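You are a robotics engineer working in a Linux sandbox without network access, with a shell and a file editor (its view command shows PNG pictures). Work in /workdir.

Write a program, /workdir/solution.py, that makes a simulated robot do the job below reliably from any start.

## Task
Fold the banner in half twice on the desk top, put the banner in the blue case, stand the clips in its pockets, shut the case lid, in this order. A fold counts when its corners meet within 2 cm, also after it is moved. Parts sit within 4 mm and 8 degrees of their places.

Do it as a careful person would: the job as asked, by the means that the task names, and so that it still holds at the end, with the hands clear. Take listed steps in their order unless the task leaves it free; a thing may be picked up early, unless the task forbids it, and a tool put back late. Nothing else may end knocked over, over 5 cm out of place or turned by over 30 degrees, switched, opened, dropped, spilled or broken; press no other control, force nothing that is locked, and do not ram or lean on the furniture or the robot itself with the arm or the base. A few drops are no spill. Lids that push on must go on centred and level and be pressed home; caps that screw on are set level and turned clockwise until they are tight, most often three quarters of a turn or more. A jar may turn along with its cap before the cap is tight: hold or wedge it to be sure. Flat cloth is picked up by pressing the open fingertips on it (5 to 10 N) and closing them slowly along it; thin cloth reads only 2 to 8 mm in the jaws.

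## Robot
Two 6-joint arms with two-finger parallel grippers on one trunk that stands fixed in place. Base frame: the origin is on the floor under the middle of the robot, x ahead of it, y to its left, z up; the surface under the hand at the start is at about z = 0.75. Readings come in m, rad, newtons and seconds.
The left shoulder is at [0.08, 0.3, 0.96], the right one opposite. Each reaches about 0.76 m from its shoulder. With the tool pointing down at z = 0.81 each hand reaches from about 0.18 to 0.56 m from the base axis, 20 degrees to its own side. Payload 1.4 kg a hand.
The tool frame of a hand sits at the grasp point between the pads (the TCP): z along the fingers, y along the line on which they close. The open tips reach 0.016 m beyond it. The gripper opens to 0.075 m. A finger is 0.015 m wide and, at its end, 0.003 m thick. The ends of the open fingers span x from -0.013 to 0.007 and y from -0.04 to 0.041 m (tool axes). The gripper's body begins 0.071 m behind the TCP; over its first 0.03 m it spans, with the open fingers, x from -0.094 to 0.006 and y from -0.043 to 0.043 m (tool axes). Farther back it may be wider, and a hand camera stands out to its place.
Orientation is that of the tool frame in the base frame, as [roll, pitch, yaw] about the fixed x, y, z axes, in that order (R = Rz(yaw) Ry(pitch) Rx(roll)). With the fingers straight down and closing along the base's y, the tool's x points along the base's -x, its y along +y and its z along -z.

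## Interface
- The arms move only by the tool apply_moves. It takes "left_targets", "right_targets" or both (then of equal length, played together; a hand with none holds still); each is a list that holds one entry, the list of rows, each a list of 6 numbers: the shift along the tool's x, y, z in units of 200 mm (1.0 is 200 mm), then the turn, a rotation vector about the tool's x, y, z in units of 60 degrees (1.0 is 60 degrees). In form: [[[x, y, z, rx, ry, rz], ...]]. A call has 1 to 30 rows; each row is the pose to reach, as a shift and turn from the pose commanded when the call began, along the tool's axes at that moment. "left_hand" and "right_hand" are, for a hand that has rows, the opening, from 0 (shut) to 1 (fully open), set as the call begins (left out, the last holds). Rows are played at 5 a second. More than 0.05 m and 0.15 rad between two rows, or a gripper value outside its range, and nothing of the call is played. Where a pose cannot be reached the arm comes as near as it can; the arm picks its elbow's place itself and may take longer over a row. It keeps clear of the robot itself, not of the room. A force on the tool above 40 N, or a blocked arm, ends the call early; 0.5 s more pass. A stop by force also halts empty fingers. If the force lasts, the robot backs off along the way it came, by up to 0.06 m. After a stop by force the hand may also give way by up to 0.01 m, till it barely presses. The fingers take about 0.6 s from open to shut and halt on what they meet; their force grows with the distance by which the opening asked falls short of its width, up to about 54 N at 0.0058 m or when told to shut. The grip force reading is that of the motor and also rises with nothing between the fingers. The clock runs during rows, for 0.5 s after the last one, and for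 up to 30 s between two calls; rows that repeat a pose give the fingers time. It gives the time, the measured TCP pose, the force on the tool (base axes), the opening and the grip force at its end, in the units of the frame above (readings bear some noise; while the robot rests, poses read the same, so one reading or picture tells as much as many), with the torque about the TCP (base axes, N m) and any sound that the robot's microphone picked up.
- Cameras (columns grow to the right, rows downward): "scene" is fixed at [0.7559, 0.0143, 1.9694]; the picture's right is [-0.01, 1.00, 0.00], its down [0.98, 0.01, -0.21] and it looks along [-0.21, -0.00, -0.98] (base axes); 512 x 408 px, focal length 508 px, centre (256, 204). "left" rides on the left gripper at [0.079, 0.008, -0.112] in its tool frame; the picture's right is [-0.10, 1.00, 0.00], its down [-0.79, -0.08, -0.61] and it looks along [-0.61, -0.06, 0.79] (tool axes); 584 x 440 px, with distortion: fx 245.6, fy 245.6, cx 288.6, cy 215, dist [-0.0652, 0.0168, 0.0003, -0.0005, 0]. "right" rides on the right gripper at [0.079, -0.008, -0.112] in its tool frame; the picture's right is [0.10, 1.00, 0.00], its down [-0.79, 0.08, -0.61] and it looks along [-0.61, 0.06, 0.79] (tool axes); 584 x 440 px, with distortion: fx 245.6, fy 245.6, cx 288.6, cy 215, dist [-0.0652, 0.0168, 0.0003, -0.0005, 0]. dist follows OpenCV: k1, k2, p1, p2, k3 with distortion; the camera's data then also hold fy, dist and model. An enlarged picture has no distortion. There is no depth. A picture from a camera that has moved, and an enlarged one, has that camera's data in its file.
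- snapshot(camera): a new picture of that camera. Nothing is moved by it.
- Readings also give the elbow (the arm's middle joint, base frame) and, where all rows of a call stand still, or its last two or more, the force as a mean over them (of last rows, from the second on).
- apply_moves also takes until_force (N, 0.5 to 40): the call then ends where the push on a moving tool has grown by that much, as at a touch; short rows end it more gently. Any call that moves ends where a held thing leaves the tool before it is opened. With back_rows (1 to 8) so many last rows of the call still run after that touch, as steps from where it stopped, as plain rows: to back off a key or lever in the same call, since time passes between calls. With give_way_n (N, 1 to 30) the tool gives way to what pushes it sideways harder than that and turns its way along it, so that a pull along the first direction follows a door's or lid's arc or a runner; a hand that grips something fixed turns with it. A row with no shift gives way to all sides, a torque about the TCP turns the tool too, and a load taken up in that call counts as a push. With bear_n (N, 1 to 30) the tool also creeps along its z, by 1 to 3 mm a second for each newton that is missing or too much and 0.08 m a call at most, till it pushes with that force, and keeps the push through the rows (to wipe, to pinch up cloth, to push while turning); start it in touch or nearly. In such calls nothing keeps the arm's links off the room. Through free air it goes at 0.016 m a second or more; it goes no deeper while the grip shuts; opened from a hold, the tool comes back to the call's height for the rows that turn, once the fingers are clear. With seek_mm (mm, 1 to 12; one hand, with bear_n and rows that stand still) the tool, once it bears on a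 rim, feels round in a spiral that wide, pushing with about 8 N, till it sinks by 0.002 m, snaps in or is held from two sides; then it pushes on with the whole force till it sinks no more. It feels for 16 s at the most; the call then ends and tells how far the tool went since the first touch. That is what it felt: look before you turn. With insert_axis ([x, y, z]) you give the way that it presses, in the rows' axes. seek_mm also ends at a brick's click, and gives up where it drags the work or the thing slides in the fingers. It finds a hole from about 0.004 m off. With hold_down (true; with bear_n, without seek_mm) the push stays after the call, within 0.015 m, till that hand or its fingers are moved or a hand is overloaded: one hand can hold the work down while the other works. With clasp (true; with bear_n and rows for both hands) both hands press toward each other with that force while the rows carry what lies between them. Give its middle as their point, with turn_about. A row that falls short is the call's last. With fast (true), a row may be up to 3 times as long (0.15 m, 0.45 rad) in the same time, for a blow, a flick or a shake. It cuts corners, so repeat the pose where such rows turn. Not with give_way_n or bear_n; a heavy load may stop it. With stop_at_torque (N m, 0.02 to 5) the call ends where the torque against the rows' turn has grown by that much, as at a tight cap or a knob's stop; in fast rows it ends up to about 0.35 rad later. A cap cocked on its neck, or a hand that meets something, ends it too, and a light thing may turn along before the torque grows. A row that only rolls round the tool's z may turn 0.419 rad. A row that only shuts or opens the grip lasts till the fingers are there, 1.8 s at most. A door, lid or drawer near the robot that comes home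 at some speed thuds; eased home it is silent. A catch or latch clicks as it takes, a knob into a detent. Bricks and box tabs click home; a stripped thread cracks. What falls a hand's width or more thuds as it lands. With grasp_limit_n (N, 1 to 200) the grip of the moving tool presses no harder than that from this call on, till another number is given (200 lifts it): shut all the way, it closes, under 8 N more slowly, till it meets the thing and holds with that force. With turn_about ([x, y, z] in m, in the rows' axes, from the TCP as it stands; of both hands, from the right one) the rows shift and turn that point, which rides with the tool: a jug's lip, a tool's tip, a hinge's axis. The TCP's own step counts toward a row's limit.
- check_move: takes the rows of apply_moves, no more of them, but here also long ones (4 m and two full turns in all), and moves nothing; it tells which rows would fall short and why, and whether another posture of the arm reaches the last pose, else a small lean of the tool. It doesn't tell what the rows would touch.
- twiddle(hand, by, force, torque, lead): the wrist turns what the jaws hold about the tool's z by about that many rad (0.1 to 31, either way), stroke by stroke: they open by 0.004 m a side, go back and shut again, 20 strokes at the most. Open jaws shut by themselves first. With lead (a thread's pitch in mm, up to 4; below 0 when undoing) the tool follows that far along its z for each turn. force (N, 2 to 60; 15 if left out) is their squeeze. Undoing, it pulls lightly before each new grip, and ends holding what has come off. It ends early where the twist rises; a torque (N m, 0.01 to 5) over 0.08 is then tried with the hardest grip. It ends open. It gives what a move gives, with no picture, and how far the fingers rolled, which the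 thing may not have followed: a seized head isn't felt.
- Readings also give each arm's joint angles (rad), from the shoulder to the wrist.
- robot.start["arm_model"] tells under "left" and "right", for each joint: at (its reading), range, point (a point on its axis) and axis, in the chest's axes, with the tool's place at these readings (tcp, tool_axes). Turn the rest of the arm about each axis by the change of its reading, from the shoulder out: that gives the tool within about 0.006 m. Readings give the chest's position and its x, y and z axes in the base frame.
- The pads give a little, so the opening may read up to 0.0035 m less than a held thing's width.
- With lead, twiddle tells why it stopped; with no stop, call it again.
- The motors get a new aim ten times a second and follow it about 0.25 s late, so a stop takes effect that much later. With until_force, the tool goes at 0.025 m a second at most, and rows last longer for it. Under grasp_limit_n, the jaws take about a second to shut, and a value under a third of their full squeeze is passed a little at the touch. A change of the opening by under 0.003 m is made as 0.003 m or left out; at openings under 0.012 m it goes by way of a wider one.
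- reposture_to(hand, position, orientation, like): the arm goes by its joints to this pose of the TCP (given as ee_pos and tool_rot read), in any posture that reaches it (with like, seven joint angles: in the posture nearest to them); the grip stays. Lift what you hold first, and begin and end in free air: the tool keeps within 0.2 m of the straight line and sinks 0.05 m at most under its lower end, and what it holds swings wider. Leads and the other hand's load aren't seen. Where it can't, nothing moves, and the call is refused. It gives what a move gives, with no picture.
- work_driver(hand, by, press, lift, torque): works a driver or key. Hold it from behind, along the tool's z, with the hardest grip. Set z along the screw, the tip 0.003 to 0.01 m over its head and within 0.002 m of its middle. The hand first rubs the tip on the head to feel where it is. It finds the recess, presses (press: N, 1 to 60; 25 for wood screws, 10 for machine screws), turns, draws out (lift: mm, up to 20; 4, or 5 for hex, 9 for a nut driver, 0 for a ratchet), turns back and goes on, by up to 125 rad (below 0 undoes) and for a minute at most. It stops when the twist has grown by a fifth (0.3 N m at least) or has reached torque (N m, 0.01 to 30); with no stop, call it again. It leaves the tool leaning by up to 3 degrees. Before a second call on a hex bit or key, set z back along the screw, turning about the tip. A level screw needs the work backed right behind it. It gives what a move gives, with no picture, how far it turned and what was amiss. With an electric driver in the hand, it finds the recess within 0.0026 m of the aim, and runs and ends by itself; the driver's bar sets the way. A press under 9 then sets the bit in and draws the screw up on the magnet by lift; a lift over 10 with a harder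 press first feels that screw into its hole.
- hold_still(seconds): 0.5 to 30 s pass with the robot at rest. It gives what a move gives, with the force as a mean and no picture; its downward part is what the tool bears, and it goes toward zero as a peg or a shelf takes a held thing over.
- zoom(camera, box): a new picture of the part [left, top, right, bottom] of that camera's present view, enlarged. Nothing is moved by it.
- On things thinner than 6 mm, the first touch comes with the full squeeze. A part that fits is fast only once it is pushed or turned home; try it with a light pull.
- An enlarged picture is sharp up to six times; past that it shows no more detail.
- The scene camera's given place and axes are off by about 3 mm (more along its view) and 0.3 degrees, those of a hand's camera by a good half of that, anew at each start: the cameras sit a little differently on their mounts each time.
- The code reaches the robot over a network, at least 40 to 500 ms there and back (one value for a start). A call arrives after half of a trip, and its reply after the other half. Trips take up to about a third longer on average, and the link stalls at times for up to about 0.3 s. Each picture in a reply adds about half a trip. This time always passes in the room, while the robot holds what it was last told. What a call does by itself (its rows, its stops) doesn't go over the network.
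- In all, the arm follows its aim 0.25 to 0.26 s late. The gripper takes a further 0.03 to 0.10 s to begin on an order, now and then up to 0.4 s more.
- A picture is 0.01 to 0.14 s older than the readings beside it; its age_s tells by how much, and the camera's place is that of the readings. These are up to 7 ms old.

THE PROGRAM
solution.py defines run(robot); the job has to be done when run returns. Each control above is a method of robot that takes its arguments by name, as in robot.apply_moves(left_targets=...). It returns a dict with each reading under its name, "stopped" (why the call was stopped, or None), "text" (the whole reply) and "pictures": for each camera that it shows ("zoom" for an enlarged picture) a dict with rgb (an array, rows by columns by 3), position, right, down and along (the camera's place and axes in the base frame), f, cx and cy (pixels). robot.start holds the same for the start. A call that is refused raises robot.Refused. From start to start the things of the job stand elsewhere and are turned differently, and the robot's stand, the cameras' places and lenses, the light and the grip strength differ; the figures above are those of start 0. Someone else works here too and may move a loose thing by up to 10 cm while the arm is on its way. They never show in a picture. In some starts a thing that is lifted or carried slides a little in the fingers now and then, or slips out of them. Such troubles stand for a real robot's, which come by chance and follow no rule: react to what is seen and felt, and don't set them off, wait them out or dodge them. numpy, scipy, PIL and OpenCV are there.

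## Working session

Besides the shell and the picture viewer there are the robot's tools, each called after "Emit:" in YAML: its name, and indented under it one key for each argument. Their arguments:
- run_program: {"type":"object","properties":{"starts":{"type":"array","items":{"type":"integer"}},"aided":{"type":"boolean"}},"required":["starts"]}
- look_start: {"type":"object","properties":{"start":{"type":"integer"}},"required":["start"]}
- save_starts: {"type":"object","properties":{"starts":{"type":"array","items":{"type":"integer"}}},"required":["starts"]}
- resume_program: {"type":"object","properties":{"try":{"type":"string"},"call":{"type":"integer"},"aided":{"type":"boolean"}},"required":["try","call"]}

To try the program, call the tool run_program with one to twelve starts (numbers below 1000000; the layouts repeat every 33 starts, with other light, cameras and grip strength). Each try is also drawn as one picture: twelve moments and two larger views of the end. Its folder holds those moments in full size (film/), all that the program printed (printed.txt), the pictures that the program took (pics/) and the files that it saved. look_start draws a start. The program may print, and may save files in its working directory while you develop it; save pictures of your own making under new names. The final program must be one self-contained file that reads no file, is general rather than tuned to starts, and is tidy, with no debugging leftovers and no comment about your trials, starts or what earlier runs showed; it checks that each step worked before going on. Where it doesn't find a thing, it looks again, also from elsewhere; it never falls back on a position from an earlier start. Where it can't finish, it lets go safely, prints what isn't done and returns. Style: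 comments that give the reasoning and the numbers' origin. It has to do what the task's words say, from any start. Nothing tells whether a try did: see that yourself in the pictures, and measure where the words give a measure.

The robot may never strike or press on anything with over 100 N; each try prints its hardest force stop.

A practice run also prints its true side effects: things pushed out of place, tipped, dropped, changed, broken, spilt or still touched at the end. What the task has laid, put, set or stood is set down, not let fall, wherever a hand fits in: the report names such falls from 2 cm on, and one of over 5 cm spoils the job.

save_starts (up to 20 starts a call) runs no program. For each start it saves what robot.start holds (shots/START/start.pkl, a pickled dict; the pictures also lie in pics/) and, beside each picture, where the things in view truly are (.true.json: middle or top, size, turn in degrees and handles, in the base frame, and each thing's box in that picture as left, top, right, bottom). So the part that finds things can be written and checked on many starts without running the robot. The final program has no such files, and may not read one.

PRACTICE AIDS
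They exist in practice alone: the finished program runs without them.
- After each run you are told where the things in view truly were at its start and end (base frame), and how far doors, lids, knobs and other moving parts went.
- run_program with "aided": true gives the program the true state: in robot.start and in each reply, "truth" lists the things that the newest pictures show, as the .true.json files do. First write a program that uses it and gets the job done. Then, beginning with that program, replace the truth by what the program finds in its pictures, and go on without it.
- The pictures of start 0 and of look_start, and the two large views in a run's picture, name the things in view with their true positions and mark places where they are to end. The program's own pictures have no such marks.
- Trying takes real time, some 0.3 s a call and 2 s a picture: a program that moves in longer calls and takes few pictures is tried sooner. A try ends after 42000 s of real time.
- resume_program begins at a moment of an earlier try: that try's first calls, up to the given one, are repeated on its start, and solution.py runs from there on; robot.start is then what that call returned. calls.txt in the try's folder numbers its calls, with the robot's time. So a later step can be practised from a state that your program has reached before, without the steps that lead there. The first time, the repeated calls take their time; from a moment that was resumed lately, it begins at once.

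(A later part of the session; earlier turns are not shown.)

```bash
cd /workdir; cat src/48_crew.py; cat src/50_cloth.py
```

```text
# ---------------------------------------------------------------------------------------------
# Getting about
# ---------------------------------------------------------------------------------------------

TRAVEL_HEIGHT = 0.14  # of the TCP, clear of the case's walls, the clips and the crumpled banner


def raised(pose, by):
    return pose[0] + UP * by, pose[1]


class Crew:
    """Arms and eyes together: what every step of the job builds on."""

    def __init__(self, arms, eyes):
        self.arms, self.eyes = arms, eyes

    @property
    def case(self):
        return self.eyes.case

    @property
    def edge(self):
        """The desk's near edge, which the case stands a little way behind."""
        return self.eyes.first_case.place[0] - 0.175

    def route(self, hand, goal, height, pace):
        """Rows to a goal: up, round and down, drawn back toward the robot as far as the open lid requires."""
        start = self.arms.aim[hand]

        def aloft(pose, back):
            point = np.append(pose[0][:2], max(pose[0][2], DESK_Z + height))
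            if back == 0:
                return within_reach(hand, (point, pose[1]), ELBOW_BENT)
            out = point[:2] - ARM_ROOT[hand]
            point[:2] -= unit(out) * np.clip(norm(out) - 0.28, 0, back)
            return upright(hand, point, yaw_of(pose[1]))

        def leg(a, b, speed, between=blend):
            count = int(np.ceil(stride(a, b) / (ROW_TIME * min(speed, pace)) - 0.01))
            return [within_reach(hand, between(a, b, step / count)) for step in range(1, count + 1)]

        best, most = None, -np.inf
        enough = min(0.035, *(self.case.clearance(hand, pose, walls=False) - 0.003 for pose in (start, goal)))
        for back in (0, 0.06, 0.12, 0.2, 0.3):
            corners = [start, aloft(start, 0), aloft(start, back), aloft(goal, back), aloft(goal, 0), goal]
            # The arm trails its rows and so cuts corners, which matters most on the way up and down.
            rows = leg(*corners[0:2], 0.22) + leg(*corners[1:3], 0.3)
            rows += leg(*corners[2:4], 0.42, lambda a, b, share: swung(hand, a, b, share))
            rows += leg(*corners[3:5], 0.3) + leg(*corners[4:6], 0.18) + [within_reach(hand, goal)]
            room = min(self.case.clearance(hand, pose, walls=False) for pose in rows)
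            if room > most:
                best, most = rows, room
            if room >= enough:
                break
        if most < 0.015: log('TIGHT ROUTE', hand, round(most, 3), round(enough, 3))
        return best

    def travel(self, goals, gaps=None, height=TRAVEL_HEIGHT, wait=0, pace=0.5):
        rows = {hand: self.route(hand, goal, height, pace) for hand, goal in goals.items()}
        return self.arms.play(self.in_turn(rows) if len(rows) == 2 else rows, gaps, wait)

    def in_turn(self, rows):
        """Both hands' rows, with one hand setting off later if the arms would otherwise meet on the way."""
        def room(rows):
            count = max(map(len, rows.values()))
            return min(between_arms({hand: poses[min(k, len(poses) - 1)] for hand, poses in rows.items()}) for k in range(count))

        orders = [{**rows, hand: [self.arms.aim[hand]] * delay + rows[hand]} for delay in (0, 3, 6, 12, 24) for hand in HANDS]
        return max(orders, key=lambda order: round(min(room(order), ARM_ROOM + 0.01), 2))

    def park(self, hands=HANDS):
        """Draw the hands back; should that be stopped, they go one by one."""
        for group in [hands] + [[hand] for hand in 2 * tuple(hands)]:
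            away = {hand: PARKED[hand] for hand in group if stride(self.arms.aim[hand], PARKED[hand]) > 0.01}
            if away:
                self.travel(away)
        for hand in hands:
            if stride(self.arms.aim[hand], PARKED[hand]) > 0.01:
                raise Trouble(f"the {hand} arm is blocked")
            self.arms.regain(hand)

    def other_views(self):
        """Pictures of the desk from the hands, for what the scene camera doesn't show. They start and end parked."""
        for hand, ys in (("left", (0.55, 0.25)), ("right", (-0.4, -0.1))):
            for y in ys:
                self.arms.go(hand, looking_pose(hand, at([0.25, y], 0.28), at([0.48, y], 0)), speed=0.3, wait=1)
                camera = self.eyes.from_hand(hand)
                self.arms.go(hand, PARKED[hand], speed=0.3)
                yield camera

    def locate_case(self):
        """Find the case: where it was, else anywhere, else with the hands' cameras."""
        eyes = self.eyes
        if self.case and eyes.check_case(self.case):
            return
        if not (eyes.find_case(eyes.scene()) or any(map(eyes.find_case, self.other_views()))):
            raise Trouble("the open case is not to be seen")
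# ---------------------------------------------------------------------------------------------
# Handling cloth
# ---------------------------------------------------------------------------------------------

PINCH_DEPTH = 0.02  # the arm gives about 0.4 N for each millimetre, so this presses with some 8 N
LAYER = 0.002  # what each layer adds to a stack's height
SWING = 0.115  # of a shake: about the longest row that the arm takes
HANG_BACK = 0.065  # the banner hangs this far before the place to which its lower edge is drawn
# Kinds of pinch: the angle from a tip's inward direction at which the fingers best close, how far off that they may be,
# and what a radian off costs. Closing along an edge raises a pleat, which runs in from that edge as a fold does.
ROUGH = (0.0, 1.4, 1.0)
SPIKE = (np.pi / 2, 1.6, 1.5)
PLEAT = (np.pi / 2, 0.25, 5.0)
SCOOP = (0.0, 0.1, 0.0)
MIDDLE = (np.pi / 2, 0.1, 0.0)
PLEAT_INSET = 0.016  # the fingers' middle keeps this far inside an edge along which they close
# Openings: a small pinch takes no other layer of a heap along, a larger one more surely raises a loop from flat cloth.
ON_HEAP, ON_TIP, ON_FLAT, ON_PACKET = 0.04, 0.048, 0.06, 0.07


class Pinch:
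    """A way for a hand to pinch the cloth at a tip of its outline.

    One fingertip stands on the cloth, the other on the desk just outside it. The hand follows inward as they close,
    so the first stays where it is and the second pushes all layers up between them.
    Closing across a tip, the hand stays where it is.
    """

    def __init__(self, hand, tip, yaw, tilt, opening, stack):
        self.hand, self.tip, self.yaw, self.tilt, self.opening, self.stack = hand, tip, yaw, tilt, opening, stack
        closing = across(heading(yaw))
        self.closing = closing if closing @ tip.inward >= 0 else -closing
        straight = self.closing @ tip.inward
        self.scoop = min(1.0, np.sqrt(2) * straight) if straight > 0.25 else 0.0
        aside = min(PLEAT_INSET / np.sin(tip.angle / 2), 0.024) * (tip.inward - straight * self.closing)
        # The outer finger starts 7 mm outside the edge that it pushes.
        self.inset = self.scoop * (opening / 2 - 0.007) * self.closing + aside
        self.sweep = self.scoop * opening / 2 * self.closing
        self.cost, self.slip, self.shift, self.depth = 0.0, np.zeros(2), np.zeros(2), 0.0

    @property
    def anchor(self):
        """The place on the cloth that the fingertips hold."""
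        return self.tip.place + self.inset + self.sweep + self.slip

    def keep_behind(self, edge):
        """Move in so that no finger goes over the desk's edge, where it would catch. Returns by how much."""
        short = max(0.0, edge + 0.015 + abs(self.closing[0]) * self.opening / 2 - self.tip.place[0] - self.inset[0])
        self.inset = self.inset + [short, 0]
        return short

    def pose(self, rise, shift=(0, 0), shut=0.0):
        """The pose with the fingertips this far above the desk, once the fingers have shut by that share."""
        # The inner fingertip stands higher by the stack, so that the outer one stays on the desk under all layers.
        lean = self.scoop * self.stack / max(self.opening * (1 - shut), 0.02)
        axes = turn(np.append(-across(self.closing), 0) * lean) @ tool(self.yaw, self.tilt)
        return at(self.tip.place + self.inset + shift + shut * self.sweep, rise) - TIP * axes[:, 2], axes


class Grasp:
    """Both hands holding the banner: their axes in a lane along x, how far left of its middle each is, the cloth's drop."""

    def __init__(self, axes, lefts, drop):
        self.axes, self.lefts, self.drop = axes, lefts, drop

    @classmethod
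    def of(cls, pinches, drop):
        """The grasp that keeps these pinches as they are to the cloth."""
        end = Lane.behind([p.tip for p in pinches])
        return cls({p.hand: tool(p.yaw - end.slant, p.tilt) for p in pinches},
                   {p.hand: (p.anchor - end.origin) @ end.left - 0.001 * SIDE[p.hand] for p in pinches}, drop)

    @property
    def span(self):
        return self.lefts["left"] - self.lefts["right"]

    def spanning(self, span):
        return Grasp(self.axes, {hand: left + SIDE[hand] * (span - self.span) / 2 for hand, left in self.lefts.items()}, self.drop)

    def turned(self, slant):
        return {hand: yawed(slant) @ axes for hand, axes in self.axes.items()}

    def poses(self, lane, ahead, height):
        return both_at({hand: at(lane.point(ahead, left), height) for hand, left in self.lefts.items()}, self.turned(lane.slant))


class ClothPlanner(Crew):
    """Chooses pinches and lanes that the arms can manage. Costs count roughly in radians of awkwardness."""

    def pinch_choices(self, hand, tip, opening, kind=None, layers=1):
        """The pinches that the arm can make at a tip, best first. A narrow tip is simply taken between the fingers."""
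        best, leeway, price = kind or (ROUGH if tip.angle > np.radians(50) else SPIKE)
        out, choices = outward(hand, tip.place), []
        askews = [askew for askew in np.arange(-7, 9) * np.pi / 16 if abs(abs(askew) - best) < leeway]
        for askew, side in product(askews, (-1, 1)):
            yaw, off = out + wrap(bearing(tip.inward) + askew + side * np.pi / 2 - out), abs(askew) - best
            for tilt in (0, 0.15, 0.3, 0.45, 0.6, 0.75, -0.2, -0.4) if abs(yaw - out) < JOINT_HIGH[5] else ():
                pinch = Pinch(hand, tip, yaw, tilt, opening, layers * LAYER)
                pinch.cost = price * abs(off) + 0.2 * abs(yaw - out) + 2 * abs(tilt) + 40 * pinch.keep_behind(self.edge)
                if self.can_make(pinch):
                    choices.append(pinch)
        return sorted(choices, key=lambda pinch: pinch.cost)

    def can_make(self, pinch):
        hand, down = pinch.hand, pinch.pose(0)
        return (all(joint_room(hand, *pose) > 0.08 for pose in (pinch.pose(-0.015, shut=1), pinch.pose(0.04), down))
                and off_trunk(hand, pinch.pose(-PINCH_DEPTH)) > TRUNK_ROOM - 0.005 and self.case.clearance(hand, down) > 0.01
                and off_desk(hand, down) > 0.008
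                and min(self.case.clearance(hand, pose, walls=False) for pose in (down, pinch.pose(0.1))) > 0.03)

    def pairs(self, tips, *how):
        """The two hands' pinches at these tips that leave room between the arms, best first, one for each pair of yaws."""
        choices, yaws = [self.pinch_choices(hand, tip, *how) for hand, tip in zip(HANDS, tips)], set()
        for pair in sorted(product(*choices), key=pinching_cost)[:1500]:
            if (pair[0].yaw, pair[1].yaw) not in yaws and all(
                    between_arms({p.hand: p.pose(rise, shut=shut) for p in pair}) > ARM_ROOM for rise, shut in ((0, 1), (0.05, 0))):
                yaws.add((pair[0].yaw, pair[1].yaw))
                yield pair

    def best_pair(self, ends, *how):
        """The best pinches at any of these pairs of tips, or None."""
        return min((pair for tips in ends for pair in islice(self.pairs(tips, *how), 1)), key=pinching_cost, default=None)

    def lanes(self, widths, depth, slants, backs=(0.06,)):
        """Lanes between the case and the row of clips for a cloth with this near and far width and this depth.

        It stays behind the desk's edge by one of backs, and as far from the robot's beam, which the hands' cameras would meet.
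        """
        beside, lanes = self.case.place[1] + CASE_HALF, []
        for slant, back in product(slants, backs):
            spots = np.array([Lane([0, 0], slant).point(ahead, side * width / 2) for ahead, width in zip((0, depth), widths) for side in (1, -1)])
            for apart in np.arange(0.025, max(0.59 - np.ptp(spots[:, 1]), 0.05), 0.03):
                origin = [max(self.edge, 0.23) + back, beside + apart] - spots.min(0)
                lanes.append(Lane(origin, slant, 12 * max(0.0, 0.08 - apart) + 0.2 * abs(slant)))
        return sorted(lanes, key=lambda lane: lane.cost)

    def strain(self, grasp, lane, ahead, height):
        """What a station costs: much where room is lacking, and a little where the hands have to leave the grasp's axes."""
        poses = grasp.poses(lane, ahead, height)
        lacks, bent = [ARM_ROOM - between_arms(poses)], 0.0
        for hand, axes in grasp.turned(lane.slant).items():
            pose = poses[hand]
            lacks += [TRUNK_ROOM - off_trunk(hand, pose), 0.012 - off_desk(hand, pose), 0.1 * (0.05 - joint_room(hand, *pose)),
                      0.03 - self.case.clearance(hand, pose, walls=False), 0.015 - self.case.clearance(hand, pose)]
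            bent += norm(turn_between(pose[1], axes))
        return 200 * np.maximum(lacks, 0).sum() + bent * (1.5 if height < 0.03 else 0.2)

    def best_lane(self, grasp, lanes, stations, onward, least=np.inf):
        """The cheapest lane, or None if none costs under least, and its cost.

        For a lane, stations gives those on the way to it, and onward the cost of the next step there.
        """
        best = None
        for lane in lanes:
            cost = lane.cost
            for station in stations(lane):
                cost += self.strain(grasp, *station) if cost < least else 0
            cost += onward(lane) if cost < least else 0
            if cost < least:
                best, least = lane, cost
        return best, least


def pinching_cost(pinches):
    return sum(pinch.cost for pinch in pinches) if pinches else 10.0


class ClothHands(ClothPlanner):
    """The moves that spreading, folding and stowing have in common."""

    def holds(self, hand, least=0.0004):
        """Shut on nothing the jaws read up to 1 mm, mostly 0; a layer adds about 0.8 mm."""
        return least < self.arms.gap(hand) < 0.025

    def look(self):
        self.park()
        views = map(self.eyes.banner, chain([None], self.other_views()))
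        view = next((view for view in views if view.found), None)
        if view is None:
            raise Trouble("the banner is not to be seen on the desk")
        dbg_view(view, self)
        return view

    def pinch(self, pinches, flat=False, depth=PINCH_DEPTH):
        """Make these pinches; one that comes up empty is made once more, larger. Returns whether all hold."""
        arms, open_hands = self.arms, list(pinches)
        if self.travel({p.hand: p.pose(0.04) for p in pinches}, {p.hand: p.opening for p in pinches}, 0.12, wait=1):
            return False
        dbg_hover(self, pinches)
        for _ in range(2):
            if self._press_and_close(open_hands, depth):
                return False
            open_hands = [p for p in open_hands if not self.holds(p.hand, 0.0011)]
            if not open_hands:
                return True
            for p in open_hands:
                vars(p).update(vars(Pinch(p.hand, p.tip, p.yaw, p.tilt, min(p.opening + 0.015, FULL_GAP), p.stack)))
                p.inset = p.inset + (0 if flat else 0.012) * p.tip.inward
                p.keep_behind(self.edge)
            arms.grip({p.hand: p.opening for p in open_hands})
            arms.follow({p.hand: [p.pose(0.04)] for p in open_hands}, 0.1, wait=1)
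        return False

    def press(self, pinches, depth, shut=0.0):
        """Press the fingertips down from just above. Returns why it was stopped, if it was."""
        arms = self.arms
        stopped = arms.follow({p.hand: [p.pose(0.014, shut=shut)] for p in pinches}, 0.1, wait=1)
        for p in pinches:
            # Going on the same way, the joints keep the same lag, so what is off here can be taken out on the way down.
            lag = p.pose(0.014, shut=shut)[0] - arms.pose(p.hand)[0]
            p.shift, p.depth = lag[:2], depth - min(lag[2], 0)
        return stopped or arms.follow({p.hand: [p.pose(-p.depth, p.shift, shut)] for p in pinches}, 0.07)

    def slide_fingers(self, pinches, shares):
        """Shut the pressing fingers by each of these shares in turn. Returns why it was stopped, if it was."""
        for share in shares:
            stopped = self.arms.play({p.hand: [p.pose(-p.depth, p.shift, share)] for p in pinches},
                                     {p.hand: p.opening * (1 - share) for p in pinches}, grasp_limit_n=30)
            # Cloth that shifts between the fingers is reported as lost; whether it is shows in the end.
            if stopped and "left the tool" not in stopped:
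                return stopped
        return None

    def _press_and_close(self, pinches, depth):
        arms, stopped = self.arms, self.press(pinches, depth)
        if stopped:
            return stopped
        for p in pinches:
            p.slip = (arms.pose(p.hand)[0] - p.pose(0)[0])[:2]
        dbg_pinch(self, pinches, 'press')
        stopped = self.slide_fingers(pinches, (1 / 3, 2 / 3, 1))
        dbg_pinch(self, pinches, 'shut')
        arms.follow({p.hand: [p.pose(0.025, shut=1)] for p in pinches}, 0.12, {p.hand: 0 for p in pinches}, wait=1,
                    despite=FALSE_ALARMS + ("left the tool",))
        dbg_pinch(self, pinches, 'up')
        return stopped

    def release(self, ways, opening=0.06):
        """Open the fingers, each hand going its way meanwhile so that the pinched loop can unroll there, and lift them."""
        arms, starts = self.arms, dict(self.arms.aim)
        for share in (0.5, 1):
            # Where the closing line slopes, the hand rises by what the lower finger would sink.
            shifts = {hand: share * opening / 2 * np.append(way, abs(starts[hand][1][2, 1])) for hand, way in ways.items()}
            arms.play({hand: [within_reach(hand, (starts[hand][0] + shift, starts[hand][1]), ELBOW_BENT)] for hand, shift in shifts.items()},
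                      dict.fromkeys(ways, share * opening), despite=FALSE_ALARMS + ("left the tool",))
        arms.follow({hand: [within_reach(hand, raised(arms.aim[hand], 0.05), ELBOW_BENT)] for hand in ways}, 0.1)

    def let_go(self):
        """Set down what the hands hold, in the middle of the free desk if it hangs from them, and draw them back."""
        arms = self.arms
        holding = [hand for hand in HANDS if self.holds(hand)]
        if any(fingertips(arms.pose(hand))[2] > DESK_Z + 0.045 for hand in holding):
            self.park([hand for hand in HANDS if hand not in holding])
            lane = Lane([max(self.edge + 0.1, 0.32), self.case.place[1] + 0.38], 0.0)
            height = max(arms.aim[hand][0][2] for hand in holding) - DESK_Z
            grasp = Grasp(dict.fromkeys(HANDS, POINTING_DOWN), {hand: 0.11 * SIDE[hand] for hand in HANDS}, height)
            path = [grasp.poses(lane, 0.12 * (1 - share), share * height + 0.015) for share in (0.8, 0.4, 0)]
            arms.follow({hand: [poses[hand] for poses in path] for hand in holding}, 0.2)
        shut = [hand for hand in HANDS if arms.gap(hand) < 0.025 and stride(arms.aim[hand], PARKED[hand]) > 0.01]
        if shut:
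            arms.grip(dict.fromkeys(shut, 0.04))
        self.park()

    def carry(self, stations, speed=0.2, **options):
        """Both hands through a list of pairs of poses. Returns whether both still hold."""
        stopped = self.arms.follow({hand: [station[hand] for station in stations] for hand in HANDS}, speed, **options)
        return not stopped and all(map(self.holds, HANDS))

    def span(self):
        return norm(fingertips(self.arms.pose("left")) - fingertips(self.arms.pose("right")))

    def hands_lane(self):
        """The lane that starts midway between the hands, square to the line through them."""
        left, right = (fingertips(self.arms.aim[hand])[:2] for hand in HANDS)
        return Lane((left + right) / 2, wrap(bearing(left - right) - np.pi / 2))

    def hang(self, grasp, lane, ahead, height, speed=0.25):
        """Lift what both hands hold off the desk to a station, turning the pair as they go. Returns whether they hold."""
        starts = [fingertips(self.arms.aim[hand]) for hand in HANDS]
        middle, slant = (starts[0] + starts[1]) / 2, self.hands_lane().slant
        goal = at(lane.point(ahead, np.mean(list(grasp.lefts.values()))), height)
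        spans = [norm((starts[0] - starts[1])[:2]), grasp.span]
        before = {hand: yawed(-slant) @ self.arms.aim[hand][1] for hand in HANDS}
        stations = []
        for share in np.linspace(0, 1, 7)[1:]:
            # The pair turns before it is high, where the forearms would be in each other's way.
            turned = min(1.0, 1.5 * share)
            way = Lane((middle + (goal - middle) * share)[:2], slant + (lane.slant - slant) * turned)
            axes = {hand: turn(turn_between(before[hand], grasp.axes[hand]) * turned) @ before[hand] for hand in HANDS}
            lefts = {hand: SIDE[hand] * np.interp(share, [0, 1], spans) / 2 for hand in HANDS}
            stations.append(Grasp(axes, lefts, 0).poses(way, 0, middle[2] - DESK_Z + (goal[2] - middle[2]) * share**0.8))
        return self.carry(stations, speed)

    def shake(self, swings):
        """Rows to and fro are near the second sway of the hanging cloth: it whips, and layers that cling fall open."""
        rows = {hand: [within_reach(hand, (self.arms.aim[hand][0] + swing * share, self.arms.aim[hand][1]))
                       for share in (1, 0) * 5] for hand, swing in swings.items()}
        return not self.arms.play(rows, wait=8) and all(map(self.holds, swings))

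    def shake_out(self, lane):
        return self.shake({hand: np.append(SWING * lane.ahead - 0.005 * SIDE[hand] * lane.left, -0.02) for hand in HANDS})
```

```bash
cd /workdir; cat src_v7/60_fold.py; cat src/65_stow.py
```

```text
# ---------------------------------------------------------------------------------------------
# Folding
# ---------------------------------------------------------------------------------------------

OVERDRAW = 0.03  # the folded banner is drawn on by this much while it is laid down, which pulls it straight
KEEL_IN, KEEL_OPEN, KEEL_ROOM, KEEL_HIGH, KEEL_RISE = 0.004, {'left': ON_FLAT, 'right': 0.066}, 0.008, 0.012, 0.005
KEEL_DRAG = 0.04  # drawn this far by the middle of its crease, the strip's halves swing back and raise a ridge between them


def leaning_aside(hand, axes, lean):
    """These axes with the wrist swung toward the hand's own side."""
    return turn([-SIDE[hand] * lean, 0, 0]) @ axes


class Folder(Spreader):
    """Each fold: pinch a pleat at both ends of its line and lift it, so that the halves hang down alike, then lay them down.

    The corners are never gripped: they hang free and trail side by side.
    """

    def drawing_up(self, grasp, lane):
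        """Stations that let the hanging halves down before the desk's edge, draw them up over it and round into a lane.

        Set down on the desk's top instead, the lower half's edge would often be tucked under.
        """
        drop, inside = grasp.drop, np.sign(lane.slant) * (grasp.span / 2 + PLEAT_INSET)
        pivot = lane.point(-OVERDRAW, inside)
        slants = np.linspace(0, lane.slant, 1 + int(np.ceil(abs(lane.slant) / 0.3)))
        arc = [Lane(pivot - inside * across(heading(slant)), slant) for slant in slants]
        brink = self.edge - arc[0].origin[0]
        over = [(brink - self.overhang, drop + 0.04), (brink - self.overhang, drop - 0.04), (brink + 0.3 * drop, drop - 0.045)]
        # The heights follow the curve in which a dragged cloth hangs.
        down = [(0.82 * drop - OVERDRAW / 2, 0.42 * drop), (drop - 0.012, 0.025), (drop, 0.012)]
        return ([(arc[0], *station) for station in over] + [(way, 0.58 * drop, 0.68 * drop) for way in arc]
                + [(lane, *station) for station in down])

    def best_fold_lane(self, grasp, lanes, onward, least=np.inf):
        def hardest(lane):
            stations = self.drawing_up(grasp, lane)
            return stations[-1], stations[1], stations[-3]

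        return self.best_lane(grasp, lanes, hardest, onward, least)

    def lay_folded(self, grasp, lane):
        """Lift the pleat that both hands hold and lay the halves down in the lane. Returns whether they held on."""
        arms, stations = self.arms, self.drawing_up(grasp, lane)
        # Up on the spot at first, so that neither half is rolled over on the desk.
        spot = self.hands_lane()
        if not (self.hang(grasp, Lane(spot.origin, 0.3 * spot.slant), 0, 0.8 * grasp.drop, 0.12)
                and self.hang(grasp, *stations[0]) and self.carry([arms.aim], wait=5)):
            return False
        dbg_halves(self, 'still', stations[0][0])
        if not self.carry([grasp.poses(*station) for station in stations[1:]], 0.1):
            return False
        dbg_halves(self, 'down', lane)
        self.release(dict.fromkeys(HANDS, lane.ahead), 0.04)
        return True

    def fold_once(self, sheet):
        """Long side onto long side. Returns the strip if the corners meet, else None."""
        best, least = None, np.inf
        onward = lru_cache(None)(lambda lane: pinching_cost(self.keel_pinches(lane, SHORT / 2)))
        lanes = self.lanes((LONG, LONG), SHORT / 2, [0.0], (0.035, 0.06))
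        for pinches in islice(self.pairs(sheet.on_sides(SHORT / 2), ON_FLAT, PLEAT), 8):
            grasp = Grasp.of(pinches, SHORT / 2 - PLEAT_HEIGHT)
            lane, cost = self.best_fold_lane(grasp, lanes, onward, least - pinching_cost(pinches))
            if lane:
                best, least = (pinches, grasp, lane), cost + pinching_cost(pinches)
        log('plan', best and ([(mm(p.tip.place), round(np.degrees(p.yaw)), p.tilt) for p in best[0]], mm(best[2].origin)), round(least, 1))
        if best and self.pinch(best[0], flat=True):
            self.lay_folded(*best[1:])
        self.let_go()
        strip = self.measure()
        return strip if dbg_fold(self, 1, strip) else None

    def packet_pinch(self, tip):
        """The right hand's best pinch at the middle of the packet's side, with the packet to the fingers' left, or None."""
        return next((p for p in self.pinch_choices("right", tip, ON_PACKET, SCOOP, 4) if p.closing @ across(heading(p.yaw)) > 0), None)

    def keel_pinches(self, strip, depth):
        """The left hand's pinch at the middle of the crease, and the right hand's across from it once that has been drawn on."""
        tips = strip.ends(depth)[0], Tip.side(strip.point(KEEL_DRAG + KEEL_IN), strip.ahead)
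        choices = [[p for p in self.pinch_choices(hand, tip, KEEL_OPEN[hand], MIDDLE, 2) if abs(p.yaw) < 1] for hand, tip in zip(HANDS, tips)]
        for far, near in sorted(product(*choices), key=pinching_cost):
            if all(between_arms({"left": self.keel_drawn(far, strip), "right": near.pose(rise)}) > KEEL_ROOM for rise in (0, 0.045)):
                return far, near
        return None

    @staticmethod
    def keel_drawn(far, strip):
        return far.pose(KEEL_HIGH, KEEL_DRAG * strip.ahead, 1)

    def take_keel(self, pinch):
        """Shut the fingers on the ridge just above the flat cloth: pressing, they would slide the upper layer over the lower."""
        arms, hand = self.arms, pinch.hand
        # It comes in from the side, under the other arm.
        if self.travel({hand: pinch.pose(0.045, (0, -0.12))}, {hand: pinch.opening}, 0.1) or arms.go(hand, pinch.pose(0.045), speed=0.14, wait=1):
            return False
        dbg_hover(self, [pinch])
        if self.press([pinch], 0.014):
            return False
        dbg_pinch(self, [pinch], 'press')
        floor = fingertips(arms.pose(hand))[2] - DESK_Z
        arms.go(hand, pinch.pose(floor + KEEL_RISE), speed=0.05)
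        arms.settle([hand], 0.002)
        dbg_pinch(self, [pinch], 'risen'); dbg_hover(self, [pinch])
        for share in (1 / 3, 2 / 3, 1):
            arms.grip({hand: pinch.opening * (1 - share)}, grasp_limit_n=30, despite=("left the tool",))
        dbg_pinch(self, [pinch], 'up')
        return self.holds(hand, 0.0011)

    def ease_of_stowing(self, lane):
        """What it costs to take the packet by its crease and to steer it into the case, where it lies in a lane."""
        crease = lane.ends(LONG / 2)[0]
        pinch = self.packet_pinch(crease)
        return pinching_cost(pinch and [pinch]) + 2 * abs(lane.slant + np.pi / 2) + 5 * abs(crease.place[0] - self.case.place[0] - BAY_X)

    def fold_again(self, strip):
        """One end of the strip onto the other. Returns the packet if the corners meet, else None.

        From above, the fingers would catch only the upper layer at the open side. So the pleat is begun at the crease,
        where the layers are one, and raised right across before the second hand takes it.
        """
        arms, pinches = self.arms, self.keel_pinches(strip, strip.depth)
        if pinches is None:
            return None
        far, near = pinches
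        held = far.anchor + KEEL_DRAG * strip.ahead
        grasp = Grasp({p.hand: tool(np.pi / 2, p.tilt) for p in pinches}, {"left": 0.0, "right": 0.0}, LONG / 2 - PLEAT_HEIGHT)
        grasp = grasp.spanning(norm(held - near.anchor))
        lanes = self.lanes((SHORT / 2, SHORT / 2), LONG / 2, np.arange(-1.5, -0.5, 0.15), (0.04, 0.07))
        lane, cost = self.best_fold_lane(grasp, lanes, self.ease_of_stowing)
        log('plan', [(mm(p.tip.place), round(np.degrees(p.yaw)), p.tilt) for p in pinches], mm(lane.origin), round(lane.slant, 2), round(cost, 1))
        if self.pinch([far], flat=True) and not dbg_keel(self, 'pleat', strip):
            if not (arms.go("left", self.keel_drawn(far, strip), speed=0.05) or dbg_keel(self, 'drawn', strip)) and self.take_keel(near):
                dbg_keel(self, 'taken', strip)
                self.lay_folded(grasp, lane)
        self.let_go()
        packet = self.measure(lane.slant)
        return packet if dbg_fold(self, 2, packet) else None
# ---------------------------------------------------------------------------------------------
# Putting the banner in the case
# ---------------------------------------------------------------------------------------------


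class Stower(Folder):
    """Takes the packet by the middle of a short side, all layers together, and draws it into the case."""

    def stow(self, packet):
        """The packet's lane leads toward the case, with the crease ahead. Returns whether it is in."""
        self.locate_case()
        arms, case = self.arms, self.case
        pinch = self.packet_pinch(packet.ends(packet.depth)[0])
        log('STOW', pinch and (mm(pinch.tip.place), pinch.tilt))
        if pinch is None or not self.pinch([pinch]):
            return False
        dbg_hung(self, 'lifted')
        # Where the fingers are when the packet's middle is at the case's; the pinched loop is shorter by what it stands up.
        rest = LONG / 4 - 0.005 - (pinch.anchor - packet.origin) @ packet.ahead

        def station(y, height):
            return fingertips_at("right", case.point([BAY_X, y, height]), yawed(case.yaw) @ turn([0.2, 0, 0]) @ tool(0, 0.25))

        start = case.local(at(pinch.anchor, 0))[1]
        path = [station(max(start - 0.04, 0.19), 0.08), station(0.14, 0.095), station(0.08, 0.09), station(0.02, 0.065), station(rest - 0.01, 0.055)]
        if arms.go("right", *path, speed=0.1, wait=1) or not self.holds("right"):
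            return False
        dbg_hung(self, 'over')
        arms.go("right", station(rest, CASE_FLOOR + 0.012), speed=0.05)
        self.release({"right": -0.8 * across(heading(case.yaw))})
        self.park()
        return self.stowed()

    def stowed(self):
        """Whether the banner lies within the walls and clear of the pockets."""
        eyes = self.eyes
        self.locate_case()
        low, high = self.case.place - 0.2, self.case.place + [0.2, 0.3]
        view = BannerView(eyes.desk(low, high), low, high, 0.015)
        dbg_view(view, self)
        if not view.found:
            return False
        local = self.case.local(np.column_stack([view.line, np.zeros(len(view.line))]))
        log('STOWED x', mm([local[:, 0].min(), local[:, 0].max()]), 'y', mm([local[:, 1].min(), local[:, 1].max()]))
        dbg_fold(self, 3, Lane([0, 0], 0))
        return local[:, 0].min() > DIVIDER_X[0] - 0.003 and np.abs(local[:, :2]).max() < CASE_HALF
```

```bash
cd /workdir; cat src/55_spread.py
```

```text
# ---------------------------------------------------------------------------------------------
# Spreading the banner out
# ---------------------------------------------------------------------------------------------

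DIAGONAL = np.hypot(LONG, SHORT)
GRIP_INSET = 0.02  # a pinched corner is held about this far in
DROPS = {LONG: SHORT - GRIP_INSET, DIAGONAL: LONG * SHORT / DIAGONAL}
APEX_ASIDE = (LONG**2 - SHORT**2) / (2 * DIAGONAL)  # of the free corners from the diagonal's middle
PLEAT_HEIGHT = 0.022  # of the cloth that stands between the fingers
HEM = 0.042  # a pleat this far behind a corner leaves the corner itself free
BEAM_X = 0.163  # the front of the beam that carries the arms


def length_held(span):
    """Which of the banner's lengths is taken to lie between hands that have it taut this far apart."""
    return DIAGONAL if span > LONG - 0.01 else LONG


class Spreader(ClothHands):
    """Opens the heap out: by a corner, then by the diagonal, then by a long side.

    Each time the banner is hung and laid down again, the part that hung lowest trails behind, smooth and easy to take.
    """

    def __init__(self, arms, eyes):
        super().__init__(arms, eyes)
        self.flat_lane, self.tried = None, []

    def take_any(self, view):
        """Pinch the tip that is most like a corner. Returns the hand that holds it, or None."""
        def unlikeness(tip):
            return tip.angle - 5 * norm(tip.place - view.middle)

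        tips = sorted(view.tips, key=unlikeness)[:4] + [view.tip_toward([-1, side]) for side in (-1, 0, 1)]
        choices = [choice for tip, hand in product(tips, HANDS) for choice in self.pinch_choices(hand, tip, ON_HEAP)[:1]]
        # A tip that has been tried in vain gives way to another.
        pinch = min(choices, default=None, key=lambda choice: unlikeness(choice.tip) + 0.3 * choice.cost + 0.3 * (choice.hand == "right")
                    + sum(norm(choice.tip.place - place) < 0.03 for place in self.tried))
        if pinch is None:
            raise Trouble("the banner is out of reach")
        self.tried.append(pinch.tip.place)
        return pinch.hand if self.pinch([pinch]) else None

    def take_trailing(self, hand, expected, most_unlike):
        """Pinch the corner that trails about there, while the other hand keeps its hold. Returns whether that worked."""
        other = self.arms.aim[OTHER[hand]]

        def unlikeness(tip):
            return 10 * norm(tip.place - expected.place) + abs(wrap(bearing(tip.inward) - bearing(expected.inward))) + max(tip.angle - 1.7, 0)

        def tip_in(view):
            dbg_view(view, self)
            tips = view.tips + [view.tip_toward(-expected.inward)] if view.found else []
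            return min((tip for tip in tips if view.seen[tip.index] and unlikeness(tip) < most_unlike), key=unlikeness, default=None)

        self.park([hand])
        tip = tip_in(self.eyes.banner())
        if tip is None:
            # The arm that holds may hide it from the scene camera.
            above = at(np.maximum(expected.place - [0.03, 0], [0.29, -1]), 0.2)
            hovers = [upright(hand, above, outward(hand, above) + twist) for twist in (0, 0.4, -0.4, 0.8, -0.8)]
            hover = max(hovers, key=lambda pose: round(min(between_arms({hand: pose, OTHER[hand]: other}), 2 * ARM_ROOM), 2))
            if not self.travel({hand: hover}, {hand: FULL_GAP}, 0.12, wait=2):
                tip = tip_in(self.eyes.banner_near(hand, expected.place, LAYER, 0.22))
        if tip is None:
            return False
        log('trailing', hand[0], 'exp', mm(expected.place), 'off', mm(tip.place - expected.place), 'from holder', mm(norm(tip.place - other[0][:2])), round(unlikeness(tip), 1))
        choices = [choice for choice in self.pinch_choices(hand, tip, ON_TIP)[:40] if all(
            between_arms({hand: choice.pose(rise), OTHER[hand]: other}) > ARM_ROOM for rise in (0, 0.1))]
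        return bool(choices) and self.pinch(choices[:1])

    def take_tail(self, holder):
        """Hung by any point, the banner's lowest point is a corner: lay that down sideways for the other hand to take."""
        arms, way = self.arms, np.array([0.0, SIDE[holder]])
        # Clear of the case, and where one hand can hold it high and the other reach it.
        beside = self.case.place[1]
        y = max(beside + 0.19, -0.13) if holder == "left" else np.clip(beside + 0.4, 0.03, 0.22)
        place = np.array([max(self.edge + 0.12, 0.36), y])

        def station(point, height, lean=0.0):
            # Leaning the way it goes, the hand leaves room over the tail.
            axes = turn(np.append(across(way), 0) * lean) @ tool(outward(holder, point))
            return fingertips_at(holder, at(point, height), axes)

        midway = (fingertips(arms.aim[holder])[:2] + place + 0.1 * way) / 2
        if arms.go(holder, station(midway, 0.3), station(place, 0.53), speed=0.3, wait=2):
            return False
        if not self.shake({holder: np.append(SWING * way, -0.03)}):
            return False
        dbg_hung(self, 'single', holder)
        path = [station(place + along * way, height, lean) for along, height, lean in ((0.1, 0.42, 0), (0.26, 0.28, 0.3), (0.38, 0.2, 0.6))]
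        if arms.go(holder, *path, speed=0.3) or not self.holds(holder):
            return False
        return self.take_trailing(OTHER[holder], Tip.square(place + 0.04 * way, way), 3.2)

    @property
    def overhang(self):
        """How far before the desk's edge the banner is let down."""
        return min((self.edge - BEAM_X) * 0.6, 0.05)

    def hanging_lane(self):
        """Where the banner can hang and be shaken clear of the case and of the robot."""
        return Lane([max(self.edge + 0.07, 0.31), max(self.case.place[1] + 0.39, 0.0)], 0.0)

    def stretch(self, grasp):
        """Lift the banner with both hands and draw it taut. Returns the grasp as it is then, or None."""
        lane, height = self.hanging_lane(), grasp.drop + 0.06
        if not self.hang(grasp, lane, -HANG_BACK, height):
            return None
        # The arms are soft: where the hands no longer follow, the cloth is taut.
        while grasp.span < DIAGONAL and grasp.span - self.span() < 0.022:
            grasp = grasp.spanning(grasp.span + 0.025)
            if not self.carry([grasp.poses(lane, -HANG_BACK, height)], 0.1):
                return None
        log('taut', mm(self.span() - 0.008)); dbg_hung(self, 'taut')
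        return grasp.spanning(self.span() - 0.008)

    def stretch_corners(self, span):
        """The same for hands that hold a corner each and start this far apart."""
        aim = self.arms.aim
        slant = bearing(aim["left"][0] - aim["right"][0]) - np.pi / 2
        # Hands that point nearly along their arms take least room; a twisted grip does no harm at this stage.
        axes = {hand: tool(np.clip(wrap(yaw_of(aim[hand][1]) - slant) + 0.4 * SIDE[hand], -0.7, 0.7) - 0.4 * SIDE[hand]) for hand in HANDS}
        grasp = self.stretch(Grasp(axes, {hand: SIDE[hand] * span / 2 for hand in HANDS}, DROPS[LONG]))
        return grasp and Grasp(axes, grasp.lefts, DROPS[length_held(grasp.span)])

    def leave_to(self, holder):
        """The other hand lets go of the hanging banner."""
        self.arms.grip({OTHER[holder]: 0.05})
        self.park([OTHER[holder]])

    def take_diagonal(self, holder):
        """Each hand in turn takes the lowest corner, till the two hold opposite ones. Returns the grasp, or None."""
        # Good holds on the diagonal measured 0.46 to 0.49 m; in the end a worse one will do.
        for least in (0.45, 0.44, 0.41, 0.0):
            grasp = self.take_tail(holder) and self.stretch_corners(0.33)
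            if not grasp or grasp.span > least:
                return grasp
            holder = OTHER[holder]
            self.leave_to(holder)

    def ease_when_flat(self, lane):
        """What it costs to take the banner, to turn it over and to fold it, where it lies in a lane."""
        return sum(pinching_cost(self.best_pair([lane.sides(ahead, LONG)], ON_FLAT, PLEAT)) for ahead in (HEM, SHORT / 2))

    def plan_lay(self, grasp):
        """The best lane in which to lay the banner down, away from the robot."""
        held, backs = length_held(grasp.span), (0.035, 0.06, 0.085)
        if held == LONG and self.flat_lane:
            return self.flat_lane
        lanes = self.lanes((LONG, LONG) if held == LONG else (0, grasp.span), grasp.drop, [0.0], backs)
        lane, cost = self.best_lane(grasp, lanes, lambda lane: [(lane, grasp.drop, 0.012)], self.ease_when_flat if held == LONG else lambda lane: 0)
        log('lane', mm(lane.origin), round(lane.slant, 2), 'cost', round(cost, 1))
        self.flat_lane = lane if held == LONG else self.flat_lane
        return lane

    def lay(self, grasp):
        """Shake the banner and lay it down. Returns the lane, or None.

        Its lower edge goes down between the robot and the desk and is drawn up over the desk's edge,
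        which opens corners that are bent under.
        """
        lane, drop = self.plan_lay(grasp), grasp.drop
        aloft = Lane([self.hanging_lane().origin[0], lane.origin[1]], 0.0)
        if not (self.carry([grasp.poses(aloft, -HANG_BACK, drop + 0.07)]) and self.shake_out(aloft)):
            return None
        dbg_hung(self, 'shaken')
        brink = self.edge - lane.origin[0]
        gap = brink - self.overhang
        stations = [(gap, drop - 0.08), (brink + 0.05, drop - 0.11), (0.6 * drop, 0.07), (drop - 0.035, 0.03), (drop, 0.012)]
        laid = (self.carry([grasp.poses(lane, gap, drop + 0.04)], 0.12, wait=5)
                and self.carry([grasp.poses(lane, *station) for station in stations], [0.12, 0.12, 0.15, 0.12, 0.08]))
        return lane if laid else None

    def upper_corner(self, lane):
        """For the banner laid down by its diagonal: the hand on whose side the upper layer's free corner lies, and about where.

        Only one face is printed, with a stripe along each short side, so just one of the two layers shows a stripe:
        the upper one if the middle, where they overlap, shows print too.
        """
        view = self.eyes.banner()
        if view.found:
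            lane = Lane(lane.point(lane.local(view.line - lane.origin)[:, 0].min()), lane.slant)
        striped = max(HANDS, key=lambda hand: view.printed(lane, (0, 0.1), sorted([0.02 * SIDE[hand], 0.25 * SIDE[hand]])))
        # The middle's share of print measured over 0.16 on the front and under 0.02 on the back.
        hand = striped if view.printed(lane, (0.13, 0.3), (-0.08, 0.08)) > 0.07 else OTHER[striped]
        dbg_view(view, self); log('upper', hand, 'striped', striped, round(view.printed(lane, (0.13, 0.3), (-0.08, 0.08)), 2))
        return hand, Tip.square(lane.point(0.015, SIDE[hand] * APEX_ASIDE), lane.ahead)

    def open_out(self, view):
        """Take the heap up and lay it down by a long side. A hand that took the lower layer's corner would twist it."""
        holder = self.take_any(view)
        grasp = holder and self.take_diagonal(holder)
        for _ in range(3):
            lane = grasp and self.lay(grasp)
            if not lane:
                break
            if length_held(grasp.span) == LONG:
                self.release(dict.fromkeys(HANDS, 0.6 * lane.ahead), 0.05)
                break
            taker, corner = self.upper_corner(lane)
            self.release({taker: 0.6 * lane.ahead}, 0.05)
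            grasp = self.take_trailing(taker, corner, 2.4) and self.stretch_corners(0.27)
            if grasp and grasp.span < SHORT + 0.01:
                self.leave_to(OTHER[taker])
                grasp = self.take_diagonal(OTHER[taker])
        self.let_go()

    def turn_over(self, pinches):
        """Lay the banner down anew by a pleat behind each near corner, so that its far edge trails and is drawn flat.

        A pinched corner stays creased; these are only turned up in a hem, which falls open when it next hangs.
        """
        grasp = self.pinch(pinches, flat=True) and self.stretch(Grasp.of(pinches, SHORT - HEM - PLEAT_HEIGHT))
        lane = grasp and self.lay(grasp)
        if lane:
            self.release(dict.fromkeys(HANDS, lane.ahead), 0.04)
        self.let_go()
        return bool(lane)

    def measure(self, slant=0.0):
        """The banner as a sheet, from a picture that it fills."""
        line = self.look().line
        low, high = line.min(0) - 0.03, line.max(0) + 0.03
        return Sheet(BannerView(self.eyes.desk(low, high), low, high), slant)

    @staticmethod
    def is_open(sheet):
        """Whether the banner lies in one layer but for its edges, with a long side toward the robot."""
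        return (sheet.view.area > 0.55 * LONG * SHORT and -0.06 < sheet.width - LONG < 0.02
                and all(55 < np.degrees(corner.angle) < 130 for corner in sheet.near))

    @staticmethod
    def is_smooth(sheet, most_lack):
        """Whether its near edge has its whole length and two whole corners."""
        return sheet.width > LONG - 0.012 and all(corner.lack < most_lack and 80 < np.degrees(corner.angle) < 103 for corner in sheet.near)

    def spread(self, rounds, make_room):
        """Returns the sheet once both long edges in turn have lain smooth toward the robot, or None."""
        turns, smooth, self.tried = 0, False, []
        for _ in range(rounds):
            make_room()
            sheet = self.measure(); dbg_sheet(self, sheet)
            # Blur takes up to 5 mm off a whole corner; one that is turned in lacks 11 mm or more.
            was_smooth, smooth = smooth, self.is_open(sheet) and self.is_smooth(sheet, 0.007 + 0.001 * turns)
            if smooth and was_smooth and sheet.depths.min() > SHORT - HEM - 0.03 or dbg_enough(self, sheet, turns):
                return sheet
            pinches = turns < 6 and self.is_open(sheet) and self.best_pair([sheet.on_sides(HEM)], ON_FLAT, PLEAT)
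            log('ROUND', 'turn' if pinches else 'diagonal', smooth)
            if pinches:
                turns, smooth = turns + 1, self.turn_over(pinches) and smooth
            else:
                turns, smooth = 0, False
                self.open_out(self.look())
        return None
```

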